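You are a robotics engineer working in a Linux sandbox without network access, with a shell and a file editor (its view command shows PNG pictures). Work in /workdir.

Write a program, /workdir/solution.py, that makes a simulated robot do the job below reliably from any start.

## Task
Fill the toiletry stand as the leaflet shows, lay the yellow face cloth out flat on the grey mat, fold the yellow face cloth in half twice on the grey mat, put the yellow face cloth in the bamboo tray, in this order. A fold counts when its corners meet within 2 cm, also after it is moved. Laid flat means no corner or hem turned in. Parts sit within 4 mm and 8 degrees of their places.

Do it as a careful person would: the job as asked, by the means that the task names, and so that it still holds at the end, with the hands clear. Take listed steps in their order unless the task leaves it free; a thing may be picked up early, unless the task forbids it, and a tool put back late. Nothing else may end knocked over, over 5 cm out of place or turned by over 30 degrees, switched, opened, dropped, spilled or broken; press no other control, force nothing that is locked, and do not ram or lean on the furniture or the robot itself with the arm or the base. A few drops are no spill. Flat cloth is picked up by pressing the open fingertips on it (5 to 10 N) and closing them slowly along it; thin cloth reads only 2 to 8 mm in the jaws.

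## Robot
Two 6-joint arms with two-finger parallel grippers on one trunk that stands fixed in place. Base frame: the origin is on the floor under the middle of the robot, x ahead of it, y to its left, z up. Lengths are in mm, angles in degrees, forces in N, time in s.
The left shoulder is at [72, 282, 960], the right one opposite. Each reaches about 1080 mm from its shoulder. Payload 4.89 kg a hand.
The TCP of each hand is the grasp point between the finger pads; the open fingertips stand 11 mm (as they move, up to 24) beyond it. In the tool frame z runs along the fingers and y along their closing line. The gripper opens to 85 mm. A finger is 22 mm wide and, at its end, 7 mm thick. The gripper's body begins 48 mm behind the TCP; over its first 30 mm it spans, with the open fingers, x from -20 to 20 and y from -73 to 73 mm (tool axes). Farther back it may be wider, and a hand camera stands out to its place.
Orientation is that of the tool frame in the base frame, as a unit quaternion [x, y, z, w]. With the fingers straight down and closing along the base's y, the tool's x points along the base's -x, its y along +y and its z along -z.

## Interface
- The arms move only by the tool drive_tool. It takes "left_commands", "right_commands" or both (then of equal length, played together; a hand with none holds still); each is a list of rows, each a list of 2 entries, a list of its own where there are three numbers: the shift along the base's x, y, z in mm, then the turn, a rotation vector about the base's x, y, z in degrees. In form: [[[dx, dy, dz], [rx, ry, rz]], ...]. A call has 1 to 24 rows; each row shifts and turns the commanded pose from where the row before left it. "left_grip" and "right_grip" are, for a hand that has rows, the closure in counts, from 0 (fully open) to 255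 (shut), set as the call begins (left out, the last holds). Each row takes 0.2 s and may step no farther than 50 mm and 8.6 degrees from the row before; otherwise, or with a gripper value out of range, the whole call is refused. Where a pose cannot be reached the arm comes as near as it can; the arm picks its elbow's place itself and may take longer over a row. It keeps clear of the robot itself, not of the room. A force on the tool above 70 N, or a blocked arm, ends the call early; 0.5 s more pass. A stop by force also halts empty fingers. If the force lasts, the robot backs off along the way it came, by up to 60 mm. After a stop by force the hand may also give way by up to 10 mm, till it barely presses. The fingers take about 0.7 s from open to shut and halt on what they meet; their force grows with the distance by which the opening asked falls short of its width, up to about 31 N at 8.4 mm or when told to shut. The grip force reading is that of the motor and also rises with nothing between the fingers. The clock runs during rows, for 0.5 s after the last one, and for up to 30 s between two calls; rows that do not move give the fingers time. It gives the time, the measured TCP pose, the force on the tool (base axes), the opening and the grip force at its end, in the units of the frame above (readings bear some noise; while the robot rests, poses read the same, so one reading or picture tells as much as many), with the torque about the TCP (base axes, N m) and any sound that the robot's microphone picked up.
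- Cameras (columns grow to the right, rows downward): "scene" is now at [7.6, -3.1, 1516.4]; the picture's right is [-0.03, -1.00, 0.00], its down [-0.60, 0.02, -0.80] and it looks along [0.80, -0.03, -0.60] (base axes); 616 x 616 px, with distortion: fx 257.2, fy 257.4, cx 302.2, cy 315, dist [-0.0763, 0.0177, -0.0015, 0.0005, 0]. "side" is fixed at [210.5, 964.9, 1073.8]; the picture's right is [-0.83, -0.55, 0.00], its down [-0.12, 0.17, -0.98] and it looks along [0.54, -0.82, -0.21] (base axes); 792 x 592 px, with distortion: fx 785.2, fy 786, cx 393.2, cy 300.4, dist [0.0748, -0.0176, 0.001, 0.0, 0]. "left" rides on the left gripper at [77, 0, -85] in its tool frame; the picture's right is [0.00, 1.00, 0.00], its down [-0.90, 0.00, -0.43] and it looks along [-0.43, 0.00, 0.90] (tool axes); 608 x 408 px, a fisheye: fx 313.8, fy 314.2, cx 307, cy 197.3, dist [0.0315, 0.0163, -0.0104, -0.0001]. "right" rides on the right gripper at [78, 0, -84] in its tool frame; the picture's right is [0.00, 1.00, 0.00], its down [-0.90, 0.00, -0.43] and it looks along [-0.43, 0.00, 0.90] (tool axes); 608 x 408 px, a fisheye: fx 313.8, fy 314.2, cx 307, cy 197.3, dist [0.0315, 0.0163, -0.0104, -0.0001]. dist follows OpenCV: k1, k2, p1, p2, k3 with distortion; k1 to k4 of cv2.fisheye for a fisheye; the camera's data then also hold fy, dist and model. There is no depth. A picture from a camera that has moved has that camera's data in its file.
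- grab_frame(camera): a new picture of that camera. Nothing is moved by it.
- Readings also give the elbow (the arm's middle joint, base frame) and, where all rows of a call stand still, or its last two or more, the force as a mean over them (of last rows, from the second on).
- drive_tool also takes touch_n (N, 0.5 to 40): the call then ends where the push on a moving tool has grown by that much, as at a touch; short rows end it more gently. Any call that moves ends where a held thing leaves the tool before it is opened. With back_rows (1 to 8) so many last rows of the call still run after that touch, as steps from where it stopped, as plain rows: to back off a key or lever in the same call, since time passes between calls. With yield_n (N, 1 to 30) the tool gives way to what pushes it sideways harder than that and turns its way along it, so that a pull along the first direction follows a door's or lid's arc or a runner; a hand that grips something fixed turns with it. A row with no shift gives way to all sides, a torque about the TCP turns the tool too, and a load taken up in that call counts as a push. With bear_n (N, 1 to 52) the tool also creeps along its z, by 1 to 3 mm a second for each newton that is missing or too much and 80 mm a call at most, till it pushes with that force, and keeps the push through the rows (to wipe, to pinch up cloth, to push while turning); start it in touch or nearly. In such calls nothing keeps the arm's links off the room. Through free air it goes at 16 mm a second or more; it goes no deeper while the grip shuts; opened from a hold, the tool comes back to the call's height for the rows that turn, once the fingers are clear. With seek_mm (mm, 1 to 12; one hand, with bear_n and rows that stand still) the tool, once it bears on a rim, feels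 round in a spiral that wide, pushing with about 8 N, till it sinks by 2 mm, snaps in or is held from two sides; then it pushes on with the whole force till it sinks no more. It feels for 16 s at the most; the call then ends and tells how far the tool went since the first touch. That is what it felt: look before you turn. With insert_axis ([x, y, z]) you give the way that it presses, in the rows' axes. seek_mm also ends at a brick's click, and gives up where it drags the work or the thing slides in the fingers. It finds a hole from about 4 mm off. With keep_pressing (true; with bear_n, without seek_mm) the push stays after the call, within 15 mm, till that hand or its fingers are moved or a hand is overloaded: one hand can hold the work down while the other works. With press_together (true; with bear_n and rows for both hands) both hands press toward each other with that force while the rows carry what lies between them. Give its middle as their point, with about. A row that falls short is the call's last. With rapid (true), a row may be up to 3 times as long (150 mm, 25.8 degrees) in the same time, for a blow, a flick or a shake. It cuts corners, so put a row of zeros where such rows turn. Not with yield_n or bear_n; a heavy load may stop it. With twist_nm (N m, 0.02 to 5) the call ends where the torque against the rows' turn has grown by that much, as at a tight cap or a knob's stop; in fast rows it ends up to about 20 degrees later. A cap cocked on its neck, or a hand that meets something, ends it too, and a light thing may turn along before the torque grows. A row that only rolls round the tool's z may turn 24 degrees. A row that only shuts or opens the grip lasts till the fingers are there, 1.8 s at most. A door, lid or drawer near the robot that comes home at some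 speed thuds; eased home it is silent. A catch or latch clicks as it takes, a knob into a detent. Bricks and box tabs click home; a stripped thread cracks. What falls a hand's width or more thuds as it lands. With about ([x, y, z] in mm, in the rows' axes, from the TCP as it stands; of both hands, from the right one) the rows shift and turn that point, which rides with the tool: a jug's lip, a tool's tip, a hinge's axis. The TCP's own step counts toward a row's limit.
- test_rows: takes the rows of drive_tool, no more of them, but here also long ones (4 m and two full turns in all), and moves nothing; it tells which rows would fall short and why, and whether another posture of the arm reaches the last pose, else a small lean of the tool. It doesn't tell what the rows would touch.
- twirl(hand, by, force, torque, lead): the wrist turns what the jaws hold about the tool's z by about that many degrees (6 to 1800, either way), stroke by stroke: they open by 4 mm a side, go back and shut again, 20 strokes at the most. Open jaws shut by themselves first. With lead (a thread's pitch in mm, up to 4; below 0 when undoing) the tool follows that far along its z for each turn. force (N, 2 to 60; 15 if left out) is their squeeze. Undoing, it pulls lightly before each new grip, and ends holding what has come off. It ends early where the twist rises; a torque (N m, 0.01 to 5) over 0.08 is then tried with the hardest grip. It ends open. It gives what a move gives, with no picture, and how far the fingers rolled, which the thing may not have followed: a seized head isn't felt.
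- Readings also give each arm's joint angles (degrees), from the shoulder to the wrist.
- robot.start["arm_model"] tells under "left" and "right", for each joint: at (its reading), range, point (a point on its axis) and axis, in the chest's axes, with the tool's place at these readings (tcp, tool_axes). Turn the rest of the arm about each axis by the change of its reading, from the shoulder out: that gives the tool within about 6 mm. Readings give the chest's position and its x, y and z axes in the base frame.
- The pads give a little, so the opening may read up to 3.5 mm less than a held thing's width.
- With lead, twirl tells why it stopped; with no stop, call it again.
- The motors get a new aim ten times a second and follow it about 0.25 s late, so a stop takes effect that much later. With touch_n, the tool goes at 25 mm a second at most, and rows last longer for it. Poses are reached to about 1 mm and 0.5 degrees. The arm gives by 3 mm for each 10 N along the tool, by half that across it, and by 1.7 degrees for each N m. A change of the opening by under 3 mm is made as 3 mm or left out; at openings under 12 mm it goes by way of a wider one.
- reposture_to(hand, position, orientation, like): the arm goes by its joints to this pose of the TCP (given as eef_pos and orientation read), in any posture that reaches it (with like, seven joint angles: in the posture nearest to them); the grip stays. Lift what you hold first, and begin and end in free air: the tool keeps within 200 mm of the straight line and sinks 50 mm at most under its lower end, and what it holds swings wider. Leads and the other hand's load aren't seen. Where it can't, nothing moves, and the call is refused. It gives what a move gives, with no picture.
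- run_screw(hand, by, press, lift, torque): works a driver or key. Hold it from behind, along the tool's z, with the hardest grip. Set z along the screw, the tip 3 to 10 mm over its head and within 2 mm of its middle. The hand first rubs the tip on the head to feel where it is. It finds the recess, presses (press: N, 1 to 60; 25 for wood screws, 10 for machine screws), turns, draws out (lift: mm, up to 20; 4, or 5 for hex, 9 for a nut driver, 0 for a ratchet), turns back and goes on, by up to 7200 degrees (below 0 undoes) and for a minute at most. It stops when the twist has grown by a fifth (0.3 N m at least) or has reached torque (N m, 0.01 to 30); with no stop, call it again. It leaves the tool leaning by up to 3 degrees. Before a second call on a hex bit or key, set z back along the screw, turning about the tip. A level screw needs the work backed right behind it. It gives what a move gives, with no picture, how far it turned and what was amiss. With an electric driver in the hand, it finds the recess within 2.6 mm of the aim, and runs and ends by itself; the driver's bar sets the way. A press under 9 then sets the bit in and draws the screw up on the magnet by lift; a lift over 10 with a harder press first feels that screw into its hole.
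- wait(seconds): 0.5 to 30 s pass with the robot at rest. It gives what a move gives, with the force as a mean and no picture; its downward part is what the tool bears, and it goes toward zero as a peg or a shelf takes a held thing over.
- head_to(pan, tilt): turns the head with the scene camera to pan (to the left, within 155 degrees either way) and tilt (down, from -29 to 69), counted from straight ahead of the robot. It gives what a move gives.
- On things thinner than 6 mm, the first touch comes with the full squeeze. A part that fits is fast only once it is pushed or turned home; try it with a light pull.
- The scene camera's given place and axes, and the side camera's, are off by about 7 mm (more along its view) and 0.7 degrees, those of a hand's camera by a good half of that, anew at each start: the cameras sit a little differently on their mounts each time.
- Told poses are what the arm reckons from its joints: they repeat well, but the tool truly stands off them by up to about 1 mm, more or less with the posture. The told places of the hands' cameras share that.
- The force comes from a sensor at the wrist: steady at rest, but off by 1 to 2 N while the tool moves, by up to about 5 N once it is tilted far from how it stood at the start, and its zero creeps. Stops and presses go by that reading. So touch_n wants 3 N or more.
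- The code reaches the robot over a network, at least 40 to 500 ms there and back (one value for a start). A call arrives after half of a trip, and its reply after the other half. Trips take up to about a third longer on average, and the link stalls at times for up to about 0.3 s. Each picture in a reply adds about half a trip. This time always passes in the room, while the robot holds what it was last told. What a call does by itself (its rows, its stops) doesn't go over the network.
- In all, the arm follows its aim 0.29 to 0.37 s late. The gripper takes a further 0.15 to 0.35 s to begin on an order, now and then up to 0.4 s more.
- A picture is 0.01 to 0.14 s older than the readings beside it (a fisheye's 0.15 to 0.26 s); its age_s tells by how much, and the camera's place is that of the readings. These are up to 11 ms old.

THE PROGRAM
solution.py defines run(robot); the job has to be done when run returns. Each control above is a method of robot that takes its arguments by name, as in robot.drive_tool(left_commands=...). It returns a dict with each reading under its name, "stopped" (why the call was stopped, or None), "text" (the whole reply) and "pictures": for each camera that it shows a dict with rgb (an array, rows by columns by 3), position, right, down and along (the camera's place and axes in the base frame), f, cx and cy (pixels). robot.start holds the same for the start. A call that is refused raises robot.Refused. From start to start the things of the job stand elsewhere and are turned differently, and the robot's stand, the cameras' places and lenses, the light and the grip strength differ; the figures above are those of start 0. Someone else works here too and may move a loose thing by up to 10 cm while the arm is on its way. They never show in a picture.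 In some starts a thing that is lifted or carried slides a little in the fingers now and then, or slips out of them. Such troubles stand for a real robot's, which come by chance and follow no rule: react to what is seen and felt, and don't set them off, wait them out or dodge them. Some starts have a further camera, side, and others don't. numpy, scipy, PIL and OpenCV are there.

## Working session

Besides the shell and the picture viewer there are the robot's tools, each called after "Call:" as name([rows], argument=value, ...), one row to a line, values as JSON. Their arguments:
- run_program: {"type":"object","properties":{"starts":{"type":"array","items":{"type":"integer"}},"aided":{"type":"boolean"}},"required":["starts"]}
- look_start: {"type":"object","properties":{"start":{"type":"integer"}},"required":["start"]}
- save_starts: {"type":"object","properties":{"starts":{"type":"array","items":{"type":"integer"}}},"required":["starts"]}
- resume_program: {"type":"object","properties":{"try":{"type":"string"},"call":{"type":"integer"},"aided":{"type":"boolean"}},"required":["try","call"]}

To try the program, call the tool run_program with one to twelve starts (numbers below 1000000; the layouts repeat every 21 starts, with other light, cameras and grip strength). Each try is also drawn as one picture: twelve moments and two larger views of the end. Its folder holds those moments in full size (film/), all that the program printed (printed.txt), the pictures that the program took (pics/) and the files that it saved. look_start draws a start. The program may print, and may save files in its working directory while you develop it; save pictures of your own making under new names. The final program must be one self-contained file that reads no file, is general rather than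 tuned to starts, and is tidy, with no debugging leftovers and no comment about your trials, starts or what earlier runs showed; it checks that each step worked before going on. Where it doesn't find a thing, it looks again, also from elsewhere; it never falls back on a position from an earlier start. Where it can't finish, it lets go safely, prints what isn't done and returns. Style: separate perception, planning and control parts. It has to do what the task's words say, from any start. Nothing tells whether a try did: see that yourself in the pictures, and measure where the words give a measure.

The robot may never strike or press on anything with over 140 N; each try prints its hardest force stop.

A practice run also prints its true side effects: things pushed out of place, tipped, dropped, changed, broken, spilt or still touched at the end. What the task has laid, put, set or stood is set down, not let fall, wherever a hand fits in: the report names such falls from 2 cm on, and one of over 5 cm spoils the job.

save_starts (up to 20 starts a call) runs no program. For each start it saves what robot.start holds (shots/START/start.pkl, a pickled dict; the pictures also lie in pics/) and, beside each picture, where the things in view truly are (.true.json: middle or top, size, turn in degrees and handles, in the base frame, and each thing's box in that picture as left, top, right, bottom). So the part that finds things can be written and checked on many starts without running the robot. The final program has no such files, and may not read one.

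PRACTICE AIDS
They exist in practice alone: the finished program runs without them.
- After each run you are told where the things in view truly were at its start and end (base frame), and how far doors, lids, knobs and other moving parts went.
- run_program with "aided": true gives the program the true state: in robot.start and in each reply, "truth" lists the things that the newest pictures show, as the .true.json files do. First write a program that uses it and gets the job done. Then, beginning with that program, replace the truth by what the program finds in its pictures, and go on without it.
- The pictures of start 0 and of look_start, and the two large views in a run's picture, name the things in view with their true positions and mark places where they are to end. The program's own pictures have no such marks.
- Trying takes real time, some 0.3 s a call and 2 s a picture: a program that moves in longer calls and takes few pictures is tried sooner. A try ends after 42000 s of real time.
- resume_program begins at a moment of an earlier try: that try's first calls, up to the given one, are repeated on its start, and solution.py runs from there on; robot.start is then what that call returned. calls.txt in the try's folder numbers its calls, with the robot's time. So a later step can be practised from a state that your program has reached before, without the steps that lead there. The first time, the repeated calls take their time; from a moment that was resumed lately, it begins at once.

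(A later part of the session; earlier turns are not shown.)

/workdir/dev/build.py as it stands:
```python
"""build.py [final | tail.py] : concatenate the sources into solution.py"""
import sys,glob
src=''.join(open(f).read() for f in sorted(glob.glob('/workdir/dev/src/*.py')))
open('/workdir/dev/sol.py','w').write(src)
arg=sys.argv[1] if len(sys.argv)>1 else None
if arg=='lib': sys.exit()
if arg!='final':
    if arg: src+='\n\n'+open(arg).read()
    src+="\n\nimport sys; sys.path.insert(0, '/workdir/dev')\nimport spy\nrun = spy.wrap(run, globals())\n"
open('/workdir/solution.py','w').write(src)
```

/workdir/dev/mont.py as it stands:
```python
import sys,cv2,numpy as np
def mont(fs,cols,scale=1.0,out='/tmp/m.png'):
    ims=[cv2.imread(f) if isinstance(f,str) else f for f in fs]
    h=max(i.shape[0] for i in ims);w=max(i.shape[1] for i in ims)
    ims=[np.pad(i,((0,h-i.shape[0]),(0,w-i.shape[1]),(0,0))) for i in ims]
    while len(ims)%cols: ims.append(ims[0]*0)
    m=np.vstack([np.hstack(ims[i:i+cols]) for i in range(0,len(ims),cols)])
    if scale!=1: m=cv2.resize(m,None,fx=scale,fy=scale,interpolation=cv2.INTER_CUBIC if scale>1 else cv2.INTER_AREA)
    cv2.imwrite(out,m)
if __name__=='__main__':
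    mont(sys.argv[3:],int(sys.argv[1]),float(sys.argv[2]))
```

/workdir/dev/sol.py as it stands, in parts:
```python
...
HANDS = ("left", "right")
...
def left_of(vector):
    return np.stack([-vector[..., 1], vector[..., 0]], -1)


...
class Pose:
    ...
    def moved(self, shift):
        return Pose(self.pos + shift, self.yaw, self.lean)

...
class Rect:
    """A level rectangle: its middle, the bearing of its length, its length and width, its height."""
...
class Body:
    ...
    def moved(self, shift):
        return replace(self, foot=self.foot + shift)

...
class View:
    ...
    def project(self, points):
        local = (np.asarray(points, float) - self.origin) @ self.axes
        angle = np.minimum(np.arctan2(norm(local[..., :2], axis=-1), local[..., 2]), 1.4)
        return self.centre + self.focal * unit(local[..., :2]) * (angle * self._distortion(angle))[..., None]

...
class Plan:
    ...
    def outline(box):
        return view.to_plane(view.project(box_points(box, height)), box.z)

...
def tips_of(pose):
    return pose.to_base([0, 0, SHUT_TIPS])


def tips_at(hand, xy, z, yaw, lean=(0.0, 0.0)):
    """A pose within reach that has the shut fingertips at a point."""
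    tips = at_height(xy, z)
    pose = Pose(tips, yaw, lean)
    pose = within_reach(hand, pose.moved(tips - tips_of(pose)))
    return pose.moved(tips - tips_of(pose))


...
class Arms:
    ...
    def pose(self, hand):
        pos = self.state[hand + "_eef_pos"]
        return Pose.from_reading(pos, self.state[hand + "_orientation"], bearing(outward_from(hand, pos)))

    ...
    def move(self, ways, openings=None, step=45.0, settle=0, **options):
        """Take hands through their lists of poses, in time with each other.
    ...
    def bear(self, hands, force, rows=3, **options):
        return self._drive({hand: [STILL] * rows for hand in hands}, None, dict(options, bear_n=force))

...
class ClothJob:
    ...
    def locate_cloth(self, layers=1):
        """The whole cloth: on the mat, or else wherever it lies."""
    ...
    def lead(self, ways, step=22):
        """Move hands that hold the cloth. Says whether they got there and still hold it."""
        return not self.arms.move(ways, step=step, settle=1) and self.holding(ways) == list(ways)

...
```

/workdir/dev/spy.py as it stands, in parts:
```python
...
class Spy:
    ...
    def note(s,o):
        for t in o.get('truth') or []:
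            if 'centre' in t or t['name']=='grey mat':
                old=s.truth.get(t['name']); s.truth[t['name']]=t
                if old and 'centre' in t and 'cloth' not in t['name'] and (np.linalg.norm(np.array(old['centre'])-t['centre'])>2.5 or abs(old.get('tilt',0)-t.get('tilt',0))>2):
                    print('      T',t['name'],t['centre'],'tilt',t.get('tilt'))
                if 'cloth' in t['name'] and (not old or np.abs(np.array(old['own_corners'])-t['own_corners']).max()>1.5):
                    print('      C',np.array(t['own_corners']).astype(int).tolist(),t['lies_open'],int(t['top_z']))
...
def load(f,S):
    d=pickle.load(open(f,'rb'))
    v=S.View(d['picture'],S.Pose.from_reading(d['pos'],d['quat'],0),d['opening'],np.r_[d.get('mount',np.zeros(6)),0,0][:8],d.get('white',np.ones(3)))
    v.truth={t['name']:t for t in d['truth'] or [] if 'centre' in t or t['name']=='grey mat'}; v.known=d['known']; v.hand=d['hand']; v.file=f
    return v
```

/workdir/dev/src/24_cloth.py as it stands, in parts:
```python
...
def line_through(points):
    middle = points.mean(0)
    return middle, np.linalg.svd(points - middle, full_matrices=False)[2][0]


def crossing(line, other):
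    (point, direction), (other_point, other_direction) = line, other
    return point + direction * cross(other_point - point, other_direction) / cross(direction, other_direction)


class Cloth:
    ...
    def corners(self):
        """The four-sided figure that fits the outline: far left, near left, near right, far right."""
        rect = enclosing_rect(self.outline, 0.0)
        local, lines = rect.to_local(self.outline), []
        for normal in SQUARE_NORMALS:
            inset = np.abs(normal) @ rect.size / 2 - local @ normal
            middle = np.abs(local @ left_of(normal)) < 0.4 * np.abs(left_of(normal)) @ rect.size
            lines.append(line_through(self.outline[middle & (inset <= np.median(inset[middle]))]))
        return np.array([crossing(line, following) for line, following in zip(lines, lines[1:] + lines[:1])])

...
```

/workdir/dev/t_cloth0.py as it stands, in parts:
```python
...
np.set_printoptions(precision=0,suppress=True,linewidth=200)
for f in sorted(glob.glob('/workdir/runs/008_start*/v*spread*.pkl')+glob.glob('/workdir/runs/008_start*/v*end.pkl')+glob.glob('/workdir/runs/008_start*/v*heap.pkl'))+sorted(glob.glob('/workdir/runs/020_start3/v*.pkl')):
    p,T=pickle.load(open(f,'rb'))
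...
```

Call:
run_program(starts=[0,3,5,10,15,20], aided=true)

```text
start 0: the program ran to its end; ended at 354 s after 129 calls; force stops 0; side effects: none; picture: runs/023_start0/film.png
truly, at the start (base frame, mm): toiletry stand middle [830.0, 246.0, 751.0], turned -95.0 degrees; footed soap dish middle [700.0, 412.0, 756.0], turned -83.0 degrees; shampoo bottle middle [920.0, 478.0, 782.0], turned 65.0 degrees; shower gel bottle middle [847.0, 354.0, 782.0], turned -103.0 degrees; lotion bottle middle [626.0, 459.0, 782.0], turned -79.0 degrees; tooth mug middle [962.0, 366.0, 777.0], turned 63.0 degrees; round guest soap middle [826.0, 516.0, 750.0], turned 36.0 degrees; yellow face cloth middle [991.0, -355.0, 758.0], its own corners [[1059.0, -271.0, 743.0], [1026.0, -414.0, 743.0], [986.0, -458.0, 743.0], [886.0, -264.0, 748.0]], 35% lying open; grey mat top [785.0, 0.0, 743.0], turned -90.0 degrees; bamboo tray top [736.0, -317.0, 746.0], turned -89.0 degrees; bamboo tray middle [736.0, -317.0, 753.0], turned -89.0 degrees
truly, at the end (base frame, mm): toiletry stand middle [830.0, 246.0, 751.0], turned -95.0 degrees; footed soap dish middle [700.0, 412.0, 756.0], turned -83.0 degrees; shampoo bottle middle [920.0, 478.0, 782.0], turned 65.0 degrees; shower gel bottle middle [847.0, 354.0, 782.0], turned -103.0 degrees; lotion bottle middle [626.0, 459.0, 782.0], turned -79.0 degrees; tooth mug middle [962.0, 366.0, 777.0], turned 63.0 degrees; round guest soap middle [826.0, 516.0, 750.0], turned 36.0 degrees; yellow face cloth middle [798.0, -2.0, 748.0], its own corners [[660.0, 141.0, 748.0], [879.0, 130.0, 778.0], [888.0, -144.0, 767.0], [668.0, -144.0, 752.0]], 86% lying open; grey mat top [785.0, 0.0, 743.0], turned -90.0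 degrees; bamboo tray top [736.0, -317.0, 746.0], turned -89.0 degrees; leaflet middle [1117.0, 232.0, 873.0], turned -89.0 degrees; bamboo tray middle [736.0, -317.0, 753.0], turned -89.0 degrees
CRASH

start 3: the program ran to its end; ended at 325 s after 115 calls; force stops 0; side effects: none; picture: runs/023_start3/film.png
truly, at the start (base frame, mm): toiletry stand middle [830.0, 259.0, 751.0], turned -92.0 degrees; footed soap dish middle [657.0, 424.0, 756.0], turned 131.0 degrees; shampoo bottle middle [660.0, 340.0, 782.0], turned -54.0 degrees; shower gel bottle middle [830.0, 439.0, 782.0], turned 71.0 degrees; lotion bottle middle [957.0, 442.0, 782.0], turned 173.0 degrees; tooth mug middle [756.0, 391.0, 777.0], turned -58.0 degrees; round guest soap middle [765.0, 519.0, 750.0], turned -3.0 degrees; yellow face cloth middle [962.0, -360.0, 758.0], its own corners [[1036.0, -285.0, 743.0], [993.0, -421.0, 745.0], [951.0, -462.0, 743.0], [859.0, -260.0, 748.0]], 36% lying open; grey mat top [785.0, 0.0, 743.0], turned -90.0 degrees; bamboo tray top [733.0, -317.0, 746.0], turned -84.0 degrees; bamboo tray middle [733.0, -317.0, 753.0], turned -84.0 degrees
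truly, at the end (base frame, mm): toiletry stand middle [830.0, 259.0, 751.0], turned -92.0 degrees; footed soap dish middle [657.0, 424.0, 756.0], turned 131.0 degrees; shampoo bottle middle [660.0, 340.0, 782.0], turned -54.0 degrees; shower gel bottle middle [830.0, 439.0, 782.0], turned 71.0 degrees; lotion bottle middle [957.0, 442.0, 782.0], turned 173.0 degrees; tooth mug middle [756.0, 391.0, 777.0], turned -58.0 degrees; round guest soap middle [765.0, 519.0, 750.0], turned -3.0 degrees; yellow face cloth middle [713.0, -1.0, 750.0], its own corners [[649.0, 146.0, 746.0], [645.0, 134.0, 764.0], [649.0, -148.0, 757.0], [648.0, -139.0, 746.0]], 53% lying open; grey mat top [785.0, 0.0, 743.0], turned -90.0 degrees; bamboo tray top [733.0, -317.0, 746.0], turned -84.0 degrees; bamboo tray middle [733.0, -317.0, 753.0], turned -84.0 degrees
CRASH

start 5: the program ran to its end; ended at 179 s after 77 calls; force stops 0; side effects: none; picture: runs/023_start5/film.png
truly, at the start (base frame, mm): toiletry stand middle [798.0, 211.0, 751.0], turned -89.0 degrees; footed soap dish middle [642.0, 312.0, 756.0], turned -130.0 degrees; shampoo bottle middle [808.0, 333.0, 782.0], turned 121.0 degrees; shower gel bottle middle [888.0, 358.0, 782.0], turned -159.0 degrees; lotion bottle middle [759.0, 449.0, 782.0], turned -153.0 degrees; tooth mug middle [738.0, 301.0, 777.0], turned -23.0 degrees; round guest soap middle [690.0, 407.0, 750.0], turned -71.0 degrees; yellow face cloth middle [1001.0, -354.0, 757.0], its own corners [[1084.0, -278.0, 743.0], [1029.0, -418.0, 743.0], [979.0, -457.0, 743.0], [920.0, -240.0, 747.0]], 36% lying open; grey mat top [785.0, -50.0, 743.0], turned -90.0 degrees; bamboo tray top [724.0, -410.0, 746.0], turned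 -85.0 degrees; bamboo tray middle [724.0, -410.0, 753.0], turned -85.0 degrees
truly, at the end (base frame, mm): toiletry stand middle [798.0, 211.0, 751.0], turned -89.0 degrees; footed soap dish middle [642.0, 312.0, 756.0], turned -130.0 degrees; shampoo bottle middle [808.0, 333.0, 782.0], turned 121.0 degrees; shower gel bottle middle [888.0, 358.0, 782.0], turned -159.0 degrees; lotion bottle middle [759.0, 449.0, 782.0], turned -153.0 degrees; tooth mug middle [738.0, 301.0, 777.0], turned -23.0 degrees; round guest soap middle [690.0, 407.0, 750.0], turned -71.0 degrees; yellow face cloth middle [666.0, -44.0, 752.0], its own corners [[619.0, 9.0, 746.0], [767.0, 75.0, 746.0], [808.0, -160.0, 747.0], [582.0, -196.0, 743.0]], 69% lying open; grey mat top [785.0, -50.0, 743.0], turned -90.0 degrees; bamboo tray top [724.0, -410.0, 746.0], turned -85.0 degrees
CRASH

start 10: the program ran to its end; ended at 174 s after 77 calls; force stops 0; side effects: none; picture: runs/023_start10/film.png
truly, at the start (base frame, mm): toiletry stand middle [834.0, 301.0, 751.0], turned -88.0 degrees; footed soap dish middle [617.0, 399.0, 756.0], turned 17.0 degrees; shampoo bottle middle [825.0, 409.0, 782.0], turned 129.0 degrees; shower gel bottle middle [736.0, 623.0, 782.0], turned 5.0 degrees; lotion bottle middle [884.0, 529.0, 782.0], turned -26.0 degrees; tooth mug middle [942.0, 435.0, 777.0], turned -64.0 degrees; round guest soap middle [640.0, 488.0, 750.0], turned -126.0 degrees; yellow face cloth middle [1009.0, -288.0, 760.0], its own corners [[1074.0, -199.0, 743.0], [1060.0, -339.0, 743.0], [1027.0, -392.0, 743.0], [892.0, -208.0, 748.0]], 35% lying open; grey mat top [785.0, 50.0, 743.0], turned -90.0 degrees; bamboo tray top [715.0, -251.0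, 746.0], turned -94.0 degrees; bamboo tray middle [715.0, -251.0, 753.0], turned -94.0 degrees
truly, at the end (base frame, mm): toiletry stand middle [834.0, 301.0, 751.0], turned -88.0 degrees; footed soap dish middle [617.0, 399.0, 756.0], turned 17.0 degrees; shampoo bottle middle [825.0, 409.0, 782.0], turned 129.0 degrees; shower gel bottle middle [736.0, 623.0, 782.0], turned 5.0 degrees; lotion bottle middle [884.0, 529.0, 782.0], turned -26.0 degrees; tooth mug middle [942.0, 435.0, 777.0], turned -64.0 degrees; round guest soap middle [640.0, 488.0, 750.0], turned -126.0 degrees; yellow face cloth middle [678.0, 62.0, 749.0], its own corners [[631.0, 182.0, 746.0], [767.0, 174.0, 746.0], [830.0, -70.0, 746.0], [564.0, -65.0, 712.0]], 79% lying open; grey mat top [785.0, 50.0, 743.0], turned -90.0 degrees; bamboo tray top [715.0, -251.0, 746.0], turned -94.0 degrees
CRASH

start 15: the program ran to its end; ended at 231 s after 100 calls; force stops 0; side effects: none; picture: runs/023_start15/film.png
truly, at the start (base frame, mm): toiletry stand middle [873.0, 244.0, 751.0], turned -90.0 degrees; footed soap dish middle [758.0, 502.0, 756.0], turned 142.0 degrees; shampoo bottle middle [910.0, 487.0, 782.0], turned 56.0 degrees; shower gel bottle middle [682.0, 381.0, 782.0], turned -19.0 degrees; lotion bottle middle [677.0, 554.0, 782.0], turned -95.0 degrees; tooth mug middle [906.0, 370.0, 777.0], turned 147.0 degrees; round guest soap middle [779.0, 353.0, 750.0], turned -93.0 degrees; yellow face cloth middle [1048.0, -373.0, 759.0], its own corners [[1128.0, -300.0, 743.0], [1085.0, -432.0, 743.0], [1044.0, -479.0, 743.0], [950.0, -271.0, 748.0]], 36% lying open; grey mat top [835.0, 0.0, 743.0], turned -90.0 degrees; bamboo tray top [767.0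, -359.0, 746.0], turned -81.0 degrees; bamboo tray middle [767.0, -359.0, 753.0], turned -81.0 degrees
truly, at the end (base frame, mm): toiletry stand middle [873.0, 244.0, 751.0], turned -90.0 degrees; footed soap dish middle [758.0, 502.0, 756.0], turned 142.0 degrees; shampoo bottle middle [910.0, 487.0, 782.0], turned 56.0 degrees; shower gel bottle middle [682.0, 381.0, 782.0], turned -19.0 degrees; lotion bottle middle [677.0, 554.0, 782.0], turned -95.0 degrees; tooth mug middle [906.0, 370.0, 777.0], turned 147.0 degrees; round guest soap middle [779.0, 353.0, 750.0], turned -93.0 degrees; yellow face cloth middle [761.0, -4.0, 750.0], its own corners [[692.0, 140.0, 746.0], [693.0, 128.0, 766.0], [698.0, -150.0, 755.0], [694.0, -145.0, 748.0]], 51% lying open; grey mat top [835.0, 0.0, 743.0], turned -90.0 degrees; bamboo tray top [767.0, -359.0, 746.0], turned -81.0 degrees; bamboo tray middle [767.0, -359.0, 753.0], turned -81.0 degrees
CRASH

start 20: the program ran to its end; ended at 356 s after 129 calls; force stops 0; side effects: none; picture: runs/023_start20/film.png
truly, at the start (base frame, mm): toiletry stand middle [804.0, 148.0, 751.0], turned -90.0 degrees; footed soap dish middle [974.0, 314.0, 756.0], turned -1.0 degrees; shampoo bottle middle [791.0, 327.0, 782.0], turned 156.0 degrees; shower gel bottle middle [907.0, 258.0, 782.0], turned -115.0 degrees; lotion bottle middle [848.0, 446.0, 782.0], turned -177.0 degrees; tooth mug middle [657.0, 257.0, 777.0], turned -37.0 degrees; round guest soap middle [671.0, 398.0, 750.0], turned 36.0 degrees; yellow face cloth middle [1030.0, -380.0, 758.0], its own corners [[1092.0, -291.0, 743.0], [1073.0, -434.0, 743.0], [1035.0, -485.0, 743.0], [912.0, -300.0, 748.0]], 34% lying open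; grey mat top [785.0, -100.0, 743.0], turned -90.0 degrees; bamboo tray top [716.0, -413.0, 746.0], turned -97.0 degrees; bamboo tray middle [716.0, -413.0, 753.0], turned -97.0 degrees
truly, at the end (base frame, mm): toiletry stand middle [804.0, 148.0, 751.0], turned -90.0 degrees; footed soap dish middle [974.0, 314.0, 756.0], turned -1.0 degrees; shampoo bottle middle [791.0, 327.0, 782.0], turned 156.0 degrees; shower gel bottle middle [907.0, 258.0, 782.0], turned -115.0 degrees; lotion bottle middle [848.0, 446.0, 782.0], turned -177.0 degrees; tooth mug middle [657.0, 257.0, 777.0], turned -37.0 degrees; round guest soap middle [671.0, 398.0, 750.0], turned 36.0 degrees; yellow face cloth middle [782.0, -99.0, 747.0], its own corners [[644.0, 42.0, 746.0], [912.0, 44.0, 746.0], [917.0, -242.0, 746.0], [645.0, -243.0, 746.0]], 97% lying open; grey mat top [785.0, -100.0, 743.0], turned -90.0 degrees; bamboo tray top [716.0, -413.0, 746.0], turned -97.0 degrees; leaflet middle [1160.0, 85.0, 873.0], turned -93.0 degrees; bamboo tray middle [716.0, -413.0, 753.0], turned -97.0 degrees
CRASH
```

```bash
cd /workdir/runs; for s in 0 3 5 10 15 20; do echo "== $s"; grep "judge\|Trouble\|Error\|plan_corner\|plan_first_tip\|plan_second_tip" 023_start$s/log.txt | cut -c1-60 | tr '\n' ';' | sed 's/   > //g; s/Pinch({left:Pose//g' | cut -c1-900; echo; done
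```

```text
== 0
judge_flat False;plan_corner_pair None;plan_first_tip (Tip([ 887.5 -266.5] a90 f0.5), Pinch({r;plan_second_tip ([841.4 -44.9 776.6] y9;judge_flat False;plan_corner_pair ([761.5 108.5 774.6] y;judge_flat False;plan_corner_pair ([669.8 112.9 774.6] y;judge_flat False;plan_corner_pair ([941.2 129.9 774.1] y;judge_flat False;plan_corner_pair ([891.7 124.2 774.6] y;judge_flat False;plan_corner_pair ([668.7 129.9 774.6] y;    raise Trouble("the cloth does not lie flat");<run_path>.Trouble: the cloth does not lie flat;

== 3
judge_flat False;plan_corner_pair None;plan_first_tip (Tip([ 860.3 -262. ] a89 f0.6), Pinch({r;plan_second_tip ([859.5 -59.9 776.2] y8;judge_flat False;plan_corner_pair ([742.4 114.9 774.5] y;judge_flat False;plan_corner_pair ([893.  117.7 774.5] y;judge_flat False;plan_corner_pair ([894.4 123.2 774.5] y;judge_flat True;judge_folded False;    raise Trouble("the cloth does not stay folded");<run_path>.Trouble: the cloth does not stay folded;

== 5
judge_flat False;plan_corner_pair None;plan_first_tip (Tip([ 921.2 -242.9] a91 f0.5), Pinch({r;plan_second_tip ([678.4 -27.2 777.8] y7;    raise Trouble("the cloth is not to be seen");<run_path>.Trouble: the cloth is not to be seen;

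== 10
judge_flat False;plan_corner_pair None;plan_first_tip (Tip([ 893.4 -209.7] a89 f0.6), Pinch({r;plan_second_tip ([664.9  39.4 776.7] y-;    raise Trouble("the cloth is not to be seen");<run_path>.Trouble: the cloth is not to be seen;

== 15
judge_flat False;plan_corner_pair None;plan_first_tip (Tip([ 951.  -273.5] a91 f0.5), Pinch({r;plan_second_tip ([900.4 -62.  776.3] y9;judge_flat False;plan_corner_pair ([908.1 -72.5 773.9] y;judge_flat False;plan_corner_pair ([796.5 112.4 775. ] y;judge_flat True;judge_folded False;    raise Trouble("the cloth does not stay folded");<run_path>.Trouble: the cloth does not stay folded;

== 20
judge_flat False;plan_corner_pair None;plan_first_tip (Tip([ 913.7 -301.1] a90 f0.5), Pinch({r;plan_second_tip ([651.8 -58.1 777.3] y6;judge_flat False;plan_corner_pair ([712.9  56.5 775.3] y;judge_flat False;plan_corner_pair ([892.8  28.3 775.2] y;judge_flat False;plan_corner_pair ([892.5  27.5 775.2] y;judge_flat False;plan_corner_pair ([894.1  28.6 775.2] y;judge_flat False;plan_corner_pair ([893.6  28.1 775.2] y;    raise Trouble("the cloth does not lie flat");<run_path>.Trouble: the cloth does not lie flat;
```

```bash
cd /workdir/dev && cat > cv.py <<'E'
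"""cv.py cols scale pattern... : top views of the cloth pictures"""
import sys,glob,cv2,numpy as np,sol as S,spy
from mont import mont
def top(v,half=230,c=None,z=747,res=1.):
    t=v.known.get('yellow face cloth'); m=v.known['grey mat']['top']
    c=np.array(m[:2]) if c is None else c
    g=np.arange(half,-half,-res); Y,X=np.meshgrid(c[1]+g,c[0]+g)
    uv=v.project(np.dstack([X,Y,X*0+z])).astype(np.float32)
    im=cv2.remap(cv2.cvtColor(v.picture['rgb'],cv2.COLOR_RGB2BGR),uv,None,cv2.INTER_CUBIC)
    if t:
        for i,p in enumerate(t['own_corners']):
            u=(int((c[1]+half-p[1])/res),int((c[0]+half-p[0])/res)); cv2.circle(im,u,3,(255,0,0),1); cv2.putText(im,str(i),(u[0]+4,u[1]-4),0,.5,(255,0,0),1)
    cv2.putText(im,v.file.split('_start')[1][:-4][:14]+f" {t['lies_open'] if t else ''}",(5,20),0,.6,(0,0,255),2)
    return im
if __name__=='__main__':
    ims=[]
    for pat in sys.argv[3:]:
        for f in sorted(glob.glob('/workdir/runs/'+pat)):
            v=spy.load(f,S)
            if v.hand=='left' and v.known['yellow face cloth']['centre'][0]<930: ims.append(top(v))
    mont(ims,int(sys.argv[1]),float(sys.argv[2]))
E
python3 cv.py 6 0.58 '023_start0/v*_[lu][on][cf][au][tr][el]*.pkl' '023_start3/v*_[lu][on][cf][au][tr][el]*.pkl' '023_start5/v*_[lu][on][cf][au][tr][el]*.pkl' '023_start10/v*_[lu][on][cf][au][tr][el]*.pkl' '023_start15/v*_[lu][on][cf][au][tr][el]*.pkl' '023_start20/v*_[lu][on][cf][au][tr][el]*.pkl'; ls /workdir/runs/023_start0/*.pkl | tail -14 | xargs -n1 basename | tr '\n' ' '
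```

```text
v025__look_round_mat.pkl v027__look_round_mat.pkl v029__look_round_mat.pkl v033_search.pkl v035_locate_tray.pkl v037_locate_cloth.pkl v039_locate_cloth.pkl v041_locate_cloth.pkl v054_unfurl.pkl v065_locate_cloth.pkl v078_locate_cloth.pkl v092_locate_cloth.pkl v105_locate_cloth.pkl v118_locate_cloth.pkl 
```

View /tmp/m.png

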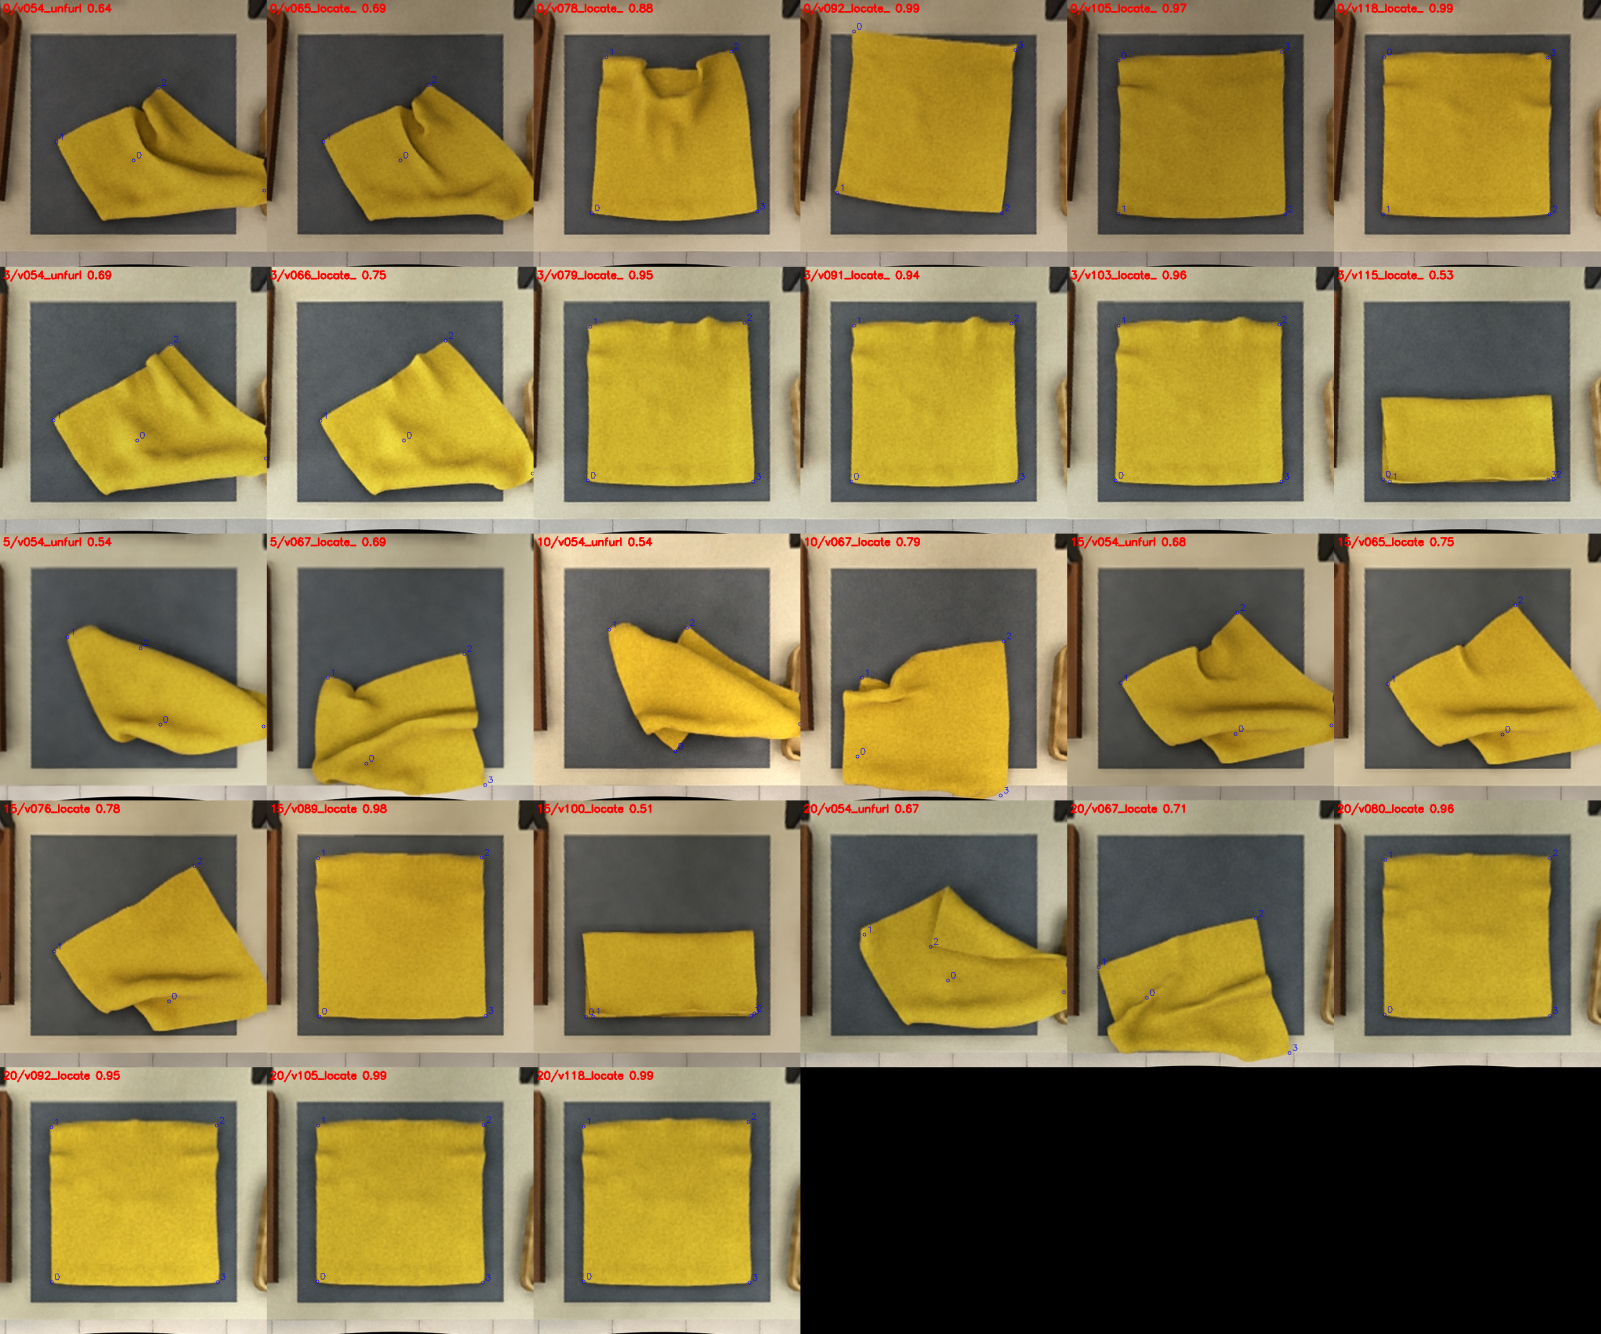

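```bash
cd /workdir/runs && grep -A12 "plan_second_tip" 023_start0/log.txt | cut -c1-230; echo; grep -A12 "plan_second_tip" 023_start3/log.txt | cut -c1-200 | tail -10; echo; grep -h "find_cloth" 023_start{0,3,15,20,5}/log.txt | cut -c17-130; grep -A9 -m2 "plan_corner_pair P" 023_start15/log.txt | cut -c1-230 | head -10
```

```text
   > plan_second_tip Pinch({left:Pose([841.4 -44.9 776.6] y94 l[ 0. -0.])}, 42.00, 16.00)
[55] pinch t=129 L[841.4 -45.5 820.9] y93 l[0 0] F[ 0 -1  0] w41.5 g0
[56] pinch t=131 L[841.4 -44.6 776.8] y93 l[0 0] F[1 0 0] w41.5 g0 touch_n=7.0
[57] pinch t=133 L[841.5 -44.5 771.5] y93 l[0 0] F[0 0 6] w42.0 g1 bear_n=7.0
[58] pinch t=135 L[840.4 -45.3 771.6] y94 l[0 0] F[-2 -2  6] w16.3 g2 bear_n=7.0
      C [[739, 0, 746], [771, 133, 746], [852, -47, 745], [687, -225, 786]] 0.65 807
[59] pinch t=141 L[840.7 -44.8 771.1] y94 l[0 0] F[-2 -1  5] w0.0 g11
      C [[739, 0, 746], [771, 133, 746], [847, -48, 745], [687, -225, 786]] 0.65 807
[60] pinch t=142 L[841.4 -44.8 781.5] y94 l[0 0] F[ 0  0 -1] w0.0 g10 STOP row 4 (left hand): the held thing left the tool
      C [[739, 0, 746], [771, 133, 746], [873, -52, 746], [687, -226, 786]] 0.67 807
[61] release t=144 L[841.5 -44.8 781.8] y94 l[0 0] F[ 0  0 -1] w40.0 g0 R[ 684.3 -217.3  819.5] y165 l[0 0] F[0 0 1] w40.4 g0
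      C [[739, 0, 746], [771, 133, 746], [860, -43, 746], [668, -234, 778]] 0.68 778
[62] release t=146 L[841.3 -44.8 902.2] y94 l[ 2 -1] F[0 0 0] w40.0 g0 R[ 684.3 -217.1  939.7] y165 l[0 0] F[0 0 0] w40.4 g0

[57] pinch t=144 L[859.3 -61.5 769.9] y82 l[ -1 -10] F[0 0 3] w41.9 g1 bear_n=7.0
[58] pinch t=145 L[859.5 -61.5 769.3] y82 l[ -1 -10] F[0 2 7] w42.2 g1 bear_n=7.0
[59] pinch t=148 L[858.1 -62.  771.5] y82 l[ -2 -10] F[-3  1  7] w15.2 g2 bear_n=7.0
      C [[716, -6, 745], [751, 138, 746], [869, -65, 744], [684, -228, 788]] 0.71 807
[60] pinch t=154 L[858.4 -62.1 771.5] y82 l[ -1 -10] F[-3  0  8] w5.9 g4
      C [[716, -6, 745], [750, 138, 746], [866, -67, 744], [684, -228, 788]] 0.71 807
[61] pinch t=155 L[859.4 -61.9 782.2] y82 l[ -1 -10] F[0 0 0] w0.0 g22 STOP row 4 (left hand): the held thing left the tool
      C [[716, -6, 745], [750, 138, 746], [888, -78, 746], [685, -228, 788]] 0.73 807
[62] release t=157 L[859.3 -62.  782.1] y82 l[ -1 -10] F[0 0 0] w39.9 g0 R[ 683.9 -217.8  819.9] y165 l[0 0] F[ 0  0 -1] w39.6 g0
      C [[716, -6, 745], [750, 138, 746], [888, -78, 746], [659, -228, 776]] 0.75 776

Cloth([215.9 215.8] r149.4 whole=False [[1050, -331], [761, -186], [952, -418], [1051, -462]])
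Cloth([138.3 142. ] r60.8 whole=True [[1065, -250], [902, -327], [951, -427], [1048, -422]])
Cloth([146.1 148. ] r64.0 whole=True [[1075, -238], [903, -330], [950, -428], [1046, -423]])
Cloth([298. 324.] r251.8 whole=True [[805, 379], [644, -33], [701, -191], [825, -101]])
Cloth([259.5 288.7] r157.9 whole=True [[777, 288], [643, -26], [679, -185], [845, -122]])
Cloth([338.6 417.5] r355.3 whole=True [[904, 89], [845, 101], [306, -227], [912, -114]])
Cloth([286.2 277.7] r8.2 whole=True [[960, 132], [678, 165], [645, -118], [933, -138]])
Cloth([275.  279.1] r10.2 whole=True [[914, 138], [648, 139], [639, -144], [923, -137]])
Cloth([276.5 282.8] r8.7 whole=True [[925, 141], [644, 145], [643, -139], [915, -141]])
Cloth([199.8 201.1] r95.9 whole=False [[1040, -323], [770, -227], [921, -426], [1022, -475]])
Cloth([212.3 193.4] r126.2 whole=True [[1057, -333], [751, -200], [916, -425], [1007, -428]])
Cloth([224.5 204.5] r142.6 whole=True [[1065, -326], [740, -185], [917, -425], [1012, -424]])
Cloth([263.6 297.4] r163.2 whole=True [[721, 297], [639, -42], [701, -190], [862, -114]])
Cloth([246.8 264.8] r85.4 whole=True [[682, 124], [638, -29], [643, -192], [966, -108]])
Cloth([274.5 278.9] r17.6 whole=True [[917, 135], [630, 135], [659, -150], [921, -137]])
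Cloth([277. 280.] r13.9 whole=True [[916, 138], [632, 142], [653, -143], [922, -136]])
Cloth([276.5 282. ] r7.3 whole=True [[918, 141], [645, 146], [644, -140], [923, -136]])
Cloth([142.8 287.9] r23.7 whole=True [[785, 120], [643, 164], [650, -150], [787, -142]])
Cloth([163.4 166.4] r98.8 whole=False [[1113, -383], [1077, -350], [835, -366], [1093, -471]])
Cloth([171.6 165.1] r58.5 whole=True [[1130, -352], [912, -231], [999, -441], [1092, -448]])
Cloth([176.6 138.7] r44.0 whole=True [[1135, -304], [975, -313], [913, -387], [1083, -478]])
Cloth([239.9 278.2] r115.8 whole=True [[817, 249], [690, -21], [723, -181], [898, -136]])
Cloth([247.6 262.2] r111.6 whole=True [[752, 111], [687, -23], [688, -169], [1033, -143]])
Cloth([275.  287.3] r157.4 whole=True [[745, 97], [686, -28], [686, -170], [1098, -155]])
Cloth([279.7 282.3] r6.7 whole=True [[971, 144], [692, 138], [690, -144], [970, -139]])
Cloth([141.8 285.5] r21.3 whole=True [[833, 119], [693, 154], [696, -153], [834, -146]])
Cloth([1114.2 1717.1] r2513.2 whole=False [[548, 86], [-774, 1560], [1086, -571], [967, -352]])
Cloth([150.4 148. ] r52.0 whole=True [[1098, -327], [909, -284], [990, -456], [1094, -433]])
Cloth([153.1 150.7] r53.3 whole=True [[1100, -329], [907, -281], [990, -457], [1095, -436]])
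Cloth([349.4 354.4] r273.7 whole=True [[883, 282], [623, -125], [693, -358], [813, -178]])
Cloth([266.9 303.8] r170.9 whole=True [[703, 97], [588, -5], [578, -134], [897, -340]])
Cloth([277.8 283.5] r9.6 whole=True [[919, 43], [637, 43], [646, -242], [920, -239]])
Cloth([278.  283.3] r8.9 whole=True [[920, 42], [636, 40], [647, -244], [920, -241]])
Cloth([278.8 283.3] r9.3 whole=True [[921, 40], [638, 44], [647, -241], [921, -241]])
Cloth([279.7 284.1] r8.7 whole=True [[919, 43], [647, 43], [638, -242], [925, -241]])
Cloth([4152.1 4106.1] r8014.0 whole=False [[1044, -432], [-4168, 5949], [968, -429], [1032, -412]])
Cloth([145.  139.2] r56.2 whole=True [[1083, -270], [927, -300], [905, -391], [1025, -444]])
Cloth([147.5 140.7] r56.5 whole=True [[1084, -270], [928, -299], [905, -393], [1030, -447]])
Cloth([233.2 320.8] r82.1 whole=True [[879, 131], [678, -49], [639, -170], [706, -354]])
Cloth([1213. 1153.] r2003.8 whole=False [[740, 112], [615, 69], [620, 90], [1264, -2112]])
Cloth([238.8 268.1] r169.2 whole=False [[753, 43], [632, 110], [650, -348], [772, -32]])
Cloth([8929.6 8864.9] r17435.6 whole=False [[743, 90], [613, 73], [-3909, -17042], [749, 63]])
Cloth([249.5 302.9] r214.8 whole=False [[756, 45], [663, 135], [692, -392], [774, -31]])
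Cloth([56327.8 56333.5] r112089.4 whole=False [[707, -96], [918, -101], [-110710, -13573], [931, -147]])
Cloth([9438.  9446.6] r18550.2 whole=False [[756, 60], [674, 67], [-8158, -16551], [769, -13]])
   > plan_corner_pair Pinch({left:Pose([908.1 -72.5 773.9] y35 l[15. -9.]), right:Pose([ 712.7 -218.4  775. ] y35 l[0. 0.])}, 42.00, 16.00)
[66] pinch t=138 L[907.9 -71.8 818.6] y35 l[15 -9] F[ 0  0 -1] w41.6 g0 R[ 712.6 -218.3  820.8] y35 l[0 0] F[0 0 0] w42.4 g0
[67] pinch t=141 L[908.  -73.1 775.6] y36 l[15 -9] F[0 0 2] w41.6 g0 R[ 712.4 -218.2  774.4] y35 l[0 0] F[0 0 1] w42.4 g0 touch_n=7.0
[68] pinch t=142 L[908.5 -73.4 775.1] y36 l[15 -9] F[-3  1  5] w42.0 g1 R[ 712.  -217.9  767.4] y35 l[0 0] F[0 0 2] w42.4 g0 bear_n=7.0
[69] pinch t=144 L[908.3 -73.3 774.9] y36 l[15 -9] F[-3  1  6] w42.0 g2 R[ 712.5 -217.8  766.3] y35 l[0 0] F[-1 -1  6] w42.4 g0 bear_n=7.0
[70] pinch t=146 L[909.  -72.8 773.4] y36 l[15 -9] F[-2  3  6] w16.0 g0 R[ 713.2 -218.2  767.7] y35 l[0 0] F[1 0 7] w16.0 g2 bear_n=7.0
      C [[719, -61, 746], [805, 137, 746], [948, -94, 746], [705, -235, 741]] 0.75 784
[71] pinch t=152 L[909.5 -73.4 770.9] y35 l[15 -9] F[0 1 3] w0.0 g33 R[ 713.1 -218.1  767.9] y35 l[0 0] F[-1  0  7] w0.0 g22
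      C [[719, -61, 746], [805, 137, 746], [953, -104, 746], [708, -239, 744]] 0.77 784
[72] pinch t=153 L[909.4 -73.5 783.5] y36 l[15 -9] F[ 0  0 -1] w0.0 g33 R[ 712.3 -218.2  778.6] y35 l[0 0] F[ 0  0 -1] w0.0 g22 STOP row 4 (right hand): the held thing left the tool
```

```bash
cd /workdir/runs && grep -A22 "^\[80\]" 023_start20/log.txt | grep -v "> " | cut -c1-200; sed -n '84,88p' 023_start20/calls.txt | cut -c1-100; grep -A30 "judge_flat True" 023_start3/log.txt | grep -v "> " | cut -c1-190 | tail -16
```

```text
[80] look left locate_cloth
[81] pinch t=207 L[892.7  28.5 820.7] y90 l[ 1 -3] F[0 0 1] w42.0 g0 R[ 895.1 -224.6  819.9] y90 l[0 0] F[0 0 1] w42.0 g0
[82] pinch t=210 L[892.3  28.4 775.2] y90 l[ 0 -2] F[0 0 0] w42.0 g0 R[ 895.5 -225.5  775.1] y90 l[0 0] F[0 0 0] w42.0 g0 touch_n=7.0
[83] pinch t=211 L[892.3  28.4 769.4] y90 l[ 0 -2] F[-1  0  5] w42.0 g1 R[ 895.3 -226.   769.1] y90 l[0 0] F[-1 -1  4] w42.3 g0 bear_n=7.0
[84] pinch t=214 L[893.2  28.2 771.6] y90 l[ 0 -2] F[0 0 6] w12.4 g2 R[ 895.5 -225.5  770.6] y91 l[0 0] F[-2  0  7] w13.9 g3 bear_n=7.0
      C [[646, 43, 746], [899, 42, 745], [902, -241, 745], [648, -242, 746]] 0.95 761
[85] pinch t=220 L[892.8  28.2 771.2] y90 l[ 0 -2] F[ 0 -1  8] w5.3 g11 R[ 896.9 -225.7  770.3] y91 l[0 0] F[2 2 8] w4.1 g43
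      C [[646, 43, 746], [894, 42, 745], [898, -241, 745], [650, -243, 746]] 0.93 761
[86] pinch t=221 L[892.4  28.  780.9] y90 l[ 0 -2] F[0 0 0] w5.3 g10 R[ 894.9 -225.6  780. ] y90 l[0 0] F[0 0 0] w4.1 g43
      C [[646, 43, 746], [894, 42, 754], [896, -241, 754], [650, -243, 746]] 0.93 771
[87] lead t=226 L[ 582.7   26.4 1060.6] y90 l[0 0] F[0 0 0] w5.3 g10 R[ 582.4 -226.9 1060.2] y90 l[0 0] F[0 0 0] w4.1 g43
      C [[590, 42, 784], [584, 41, 1035], [583, -243, 1035], [600, -241, 787]] 0.11 1051
[88] lead t=231 L[896.1  26.3 773.4] y90 l[ 2 -1] F[0 0 1] w5.3 g10 R[ 897.2 -226.4  773.4] y90 l[0 0] F[0 0 1] w4.1 g43
      C [[645, 41, 746], [899, 40, 747], [898, -242, 748], [645, -245, 746]] 0.92 763
[89] release t=233 L[896.1  26.4 772.6] y90 l[ 2 -1] F[0 0 1] w40.0 g0 R[ 897.5 -226.5  772.5] y90 l[0 0] F[0 0 0] w40.0 g0
      C [[645, 41, 746], [908, 42, 746], [912, -243, 747], [645, -245, 746]] 0.94 759
[90] release t=235 L[894.7  27.  892.4] y90 l[ 4 -2] F[0 0 0] w40.0 g0 R[ 897.6 -226.2  892.9] y90 l[0 0] F[ 0  0 -1] w40.0 g0
      C [[645, 41, 746], [912, 42, 746], [915, -243, 746], [645, -245, 746]] 0.95 760
84 213.8 s drive_tool
85 219.7 s drive_tool
86 221.4 s drive_tool
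87 225.9 s drive_tool
88 231.1 s drive_tool
[111] lead t=315 L[670.5 121.1 775.1] y90 l[30  1] F[-1 -1  1] w5.9 g5 R[ 672.3 -133.5  774.6] y90 l[30  2] F[1 1 1] w4.3 g30
      C [[656, 147, 746], [681, 136, 758], [684, -148, 755], [652, -140, 746]] 0.51 771
[112] release t=317 L[670.5 121.  775.4] y90 l[30  1] F[ 0 -2  3] w25.1 g0 R[ 672.4 -133.5  775.1] y90 l[30  2] F[1 1 2] w25.1 g0
      C [[651, 146, 746], [671, 126, 788], [690, -144, 762], [648, -139, 746]] 0.52 788
[113] release t=319 L[640.4 121.1 894.5] y90 l[30  1] F[-1 -2  1] w25.1 g0 R[ 642.6 -135.2  894.3] y90 l[30  2] F[0 1 0] w25.1 g0
      C [[649, 146, 746], [645, 134, 764], [649, -148, 757], [648, -139, 746]] 0.53 767
[114] locate_cloth t=324 L[ 675.    10.5 1117.8] y0 l[6 0] F[-1  0  0] w85.1 g0 R[ 584.3 -429.2 1043.1] y-0 l[0 0] F[ 0  0 -1] w85.1 g0
[115] look left locate_cloth
Traceback (most recent call last):
  File "/workdir/dev/spy.py", line 73, in wrapped
    try: run(s)
         ~~~^^^
  File "solution.py", line 1649, in run
    cj.run()
    ~~~~~~^^
  File "solution.py", line 1498, in run
```

```bash
cd /workdir/dev && python3 - <<'E'
s=open('src/24_cloth.py').read()
old=s[s.index("            inset = np.abs(normal) @ rect.size / 2 - local @ normal"):s.index("        return np.array([crossing(line, following)")]
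new='''            middle = np.abs(local @ left_of(normal)) < 0.4 * np.abs(left_of(normal)) @ rect.size
            lines.append(line_through(self.outline[middle & (local @ normal > 0)]))
'''
s=s.replace(old,new)
open('src/24_cloth.py','w').write(s)
E
cat >> spy.py <<'E'
def variant():
    import fcntl
    with open('/workdir/dev/queue.txt','r+') as f:
        fcntl.flock(f,fcntl.LOCK_EX); L=f.read().splitlines(); f.seek(0); f.truncate(); f.write('\n'.join(L[1:]))
    v=eval('dict('+L[0]+')'); print('VARIANT',v); return v
def resumed(G,robot,run):
    """a ClothJob with the calibration of an earlier run"""
    import glob
    D=[pickle.load(open(f,'rb')) for f in sorted(glob.glob(f'/workdir/runs/{run}/v*.pkl'))[13:20]]
    arms=G['Arms'](robot)
    for d in D: arms.mount[d['hand']]=d['mount']; arms.white[d['hand']]=d['white']
    K=D[-1]['known']; Rect=G['Rect']; p=G['Workplace'].__new__(G['Workplace']); p.arms=arms; p.table_z=740.
    p.mat=Rect(np.array(K['grey mat']['top'][:2]),0.,np.array([348.,358.]),743.)
    t=K['toiletry stand']; st=Rect(np.array(t['centre'][:2]),t['yaw']+90,G['STAND_SIZE'],762.)
    j=G['ClothJob'](p,[G['seated'](q,st) for q in G['LEAFLET_ORDER']],st)
    t=K['bamboo tray']; j.tray=Rect(np.array(t['centre'][:2]),t['yaw']+90,G['TRAY_SIZE'],766.)
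    return j
E
cat > tail_x.py <<'E'
def run(robot):
    j=spy.resumed(globals(),robot,'023_start20'); V=spy.variant(); a=j.arms; m=j.mat
    Y={h:tips_of(a.pose(h))[1] for h in HANDS}
    def way(st): return {h:[tips_at(h,[m.centre[0]+x,Y[h]],m.z+z,90,(l,0)) for x,z,l in st] for h in HANDS}
    j.lead(way([(-202,244,0),(-132,224,0),(48,64,0),(98,max(19,V['h']+5),V['l']),(113,V['h'],V['l'])]),25)
    a.move(way([(113+V['dx'],V['h'],V['l'])]),dict.fromkeys(HANDS,V['op']),step=max(1,V['dx']/5),settle=1)
    if V.get('stroke'):
        a.bear(HANDS,3); a.move({h:[a.pose(h).moved([V['stroke'],0,0])] for h in HANDS},step=5,bear_n=3)
    a.move({h:[a.pose(h).moved([V.get('out',0),0,25]),a.pose(h).moved([V.get('out',0),0,120])] for h in HANDS},step=20)
    j.locate_cloth()
E
python3 build.py tail_x.py; cat > queue.txt <<'E'
h=16,op=40,dx=0,l=0
h=8,op=24,dx=20,l=0,out=10
h=12,op=34,dx=12,l=-15,out=10
h=8,op=36,dx=0,l=0,stroke=18
E
```

```text
(no output)
```

Call:
resume_program(try="023_start20", call=87, aided=true)

```text
start 20: the program ran to its end; ended at 240 s after 5 calls; force stops 0; side effects: none; picture: runs/024_start20/film.png
truly, at the start (base frame, mm): toiletry stand middle [804.0, 148.0, 751.0], turned -90.0 degrees; footed soap dish middle [974.0, 314.0, 756.0], turned -1.0 degrees; shampoo bottle middle [791.0, 327.0, 782.0], turned 156.0 degrees; shower gel bottle middle [907.0, 258.0, 782.0], turned -115.0 degrees; lotion bottle middle [848.0, 446.0, 782.0], turned -177.0 degrees; tooth mug middle [657.0, 257.0, 777.0], turned -37.0 degrees; round guest soap middle [671.0, 398.0, 750.0], turned 36.0 degrees; yellow face cloth middle [1030.0, -380.0, 758.0], its own corners [[1092.0, -291.0, 743.0], [1073.0, -434.0, 743.0], [1035.0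, -485.0, 743.0], [912.0, -300.0, 748.0]], 34% lying open; grey mat top [785.0, -100.0, 743.0], turned -90.0 degrees; bamboo tray top [716.0, -413.0, 746.0], turned -97.0 degrees; bamboo tray middle [716.0, -413.0, 753.0], turned -97.0 degrees
truly, at the end (base frame, mm): toiletry stand middle [804.0, 148.0, 751.0], turned -90.0 degrees; footed soap dish middle [974.0, 314.0, 756.0], turned -1.0 degrees; shampoo bottle middle [791.0, 327.0, 782.0], turned 156.0 degrees; shower gel bottle middle [907.0, 258.0, 782.0], turned -115.0 degrees; lotion bottle middle [848.0, 446.0, 782.0], turned -177.0 degrees; tooth mug middle [657.0, 257.0, 777.0], turned -37.0 degrees; round guest soap middle [671.0, 398.0, 750.0], turned 36.0 degrees; yellow face cloth middle [784.0, -101.0, 746.0], its own corners [[646.0, 40.0, 746.0], [924.0, 40.0, 746.0], [928.0, -241.0, 746.0], [646.0, -245.0, 746.0]], 99% lying open; grey mat top [785.0, -100.0, 743.0], turned -90.0 degrees; bamboo tray top [716.0, -413.0, 746.0], turned -97.0 degrees; bamboo tray middle [716.0, -413.0, 753.0], turned -97.0 degrees
```

```bash
cd /workdir/dev && cat > queue.txt <<'E'
h=15,op=34,dx=12,l=0,out=8
h=8,op=36,dx=0,l=0,stroke=18
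E
```

```text
(no output)
```

Call:
resume_program(try="023_start20", call=87, aided=true)

```text
start 20: the program ran to its end; ended at 240 s after 5 calls; force stops 0; side effects: none; picture: runs/025_start20/film.png
truly, at the start (base frame, mm): toiletry stand middle [804.0, 148.0, 751.0], turned -90.0 degrees; footed soap dish middle [974.0, 314.0, 756.0], turned -1.0 degrees; shampoo bottle middle [791.0, 327.0, 782.0], turned 156.0 degrees; shower gel bottle middle [907.0, 258.0, 782.0], turned -115.0 degrees; lotion bottle middle [848.0, 446.0, 782.0], turned -177.0 degrees; tooth mug middle [657.0, 257.0, 777.0], turned -37.0 degrees; round guest soap middle [671.0, 398.0, 750.0], turned 36.0 degrees; yellow face cloth middle [1030.0, -380.0, 758.0], its own corners [[1092.0, -291.0, 743.0], [1073.0, -434.0, 743.0], [1035.0, -485.0, 743.0], [912.0, -300.0, 748.0]], 34% lying open; grey mat top [785.0, -100.0, 743.0], turned -90.0 degrees; bamboo tray top [716.0, -413.0, 746.0], turned -97.0 degrees; bamboo tray middle [716.0, -413.0, 753.0], turned -97.0 degrees
truly, at the end (base frame, mm): toiletry stand middle [804.0, 148.0, 751.0], turned -90.0 degrees; footed soap dish middle [974.0, 314.0, 756.0], turned -1.0 degrees; shampoo bottle middle [791.0, 327.0, 782.0], turned 156.0 degrees; shower gel bottle middle [907.0, 258.0, 782.0], turned -115.0 degrees; lotion bottle middle [848.0, 446.0, 782.0], turned -177.0 degrees; tooth mug middle [657.0, 257.0, 777.0], turned -37.0 degrees; round guest soap middle [671.0, 398.0, 750.0], turned 36.0 degrees; yellow face cloth middle [786.0, -101.0, 746.0], its own corners [[647.0, 40.0, 746.0], [925.0, 40.0, 746.0], [929.0, -241.0, 746.0], [648.0, -245.0, 746.0]], 99% lying open; grey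 mat top [785.0, -100.0, 743.0], turned -90.0 degrees; bamboo tray top [716.0, -413.0, 746.0], turned -97.0 degrees; bamboo tray middle [716.0, -413.0, 753.0], turned -97.0 degrees
```

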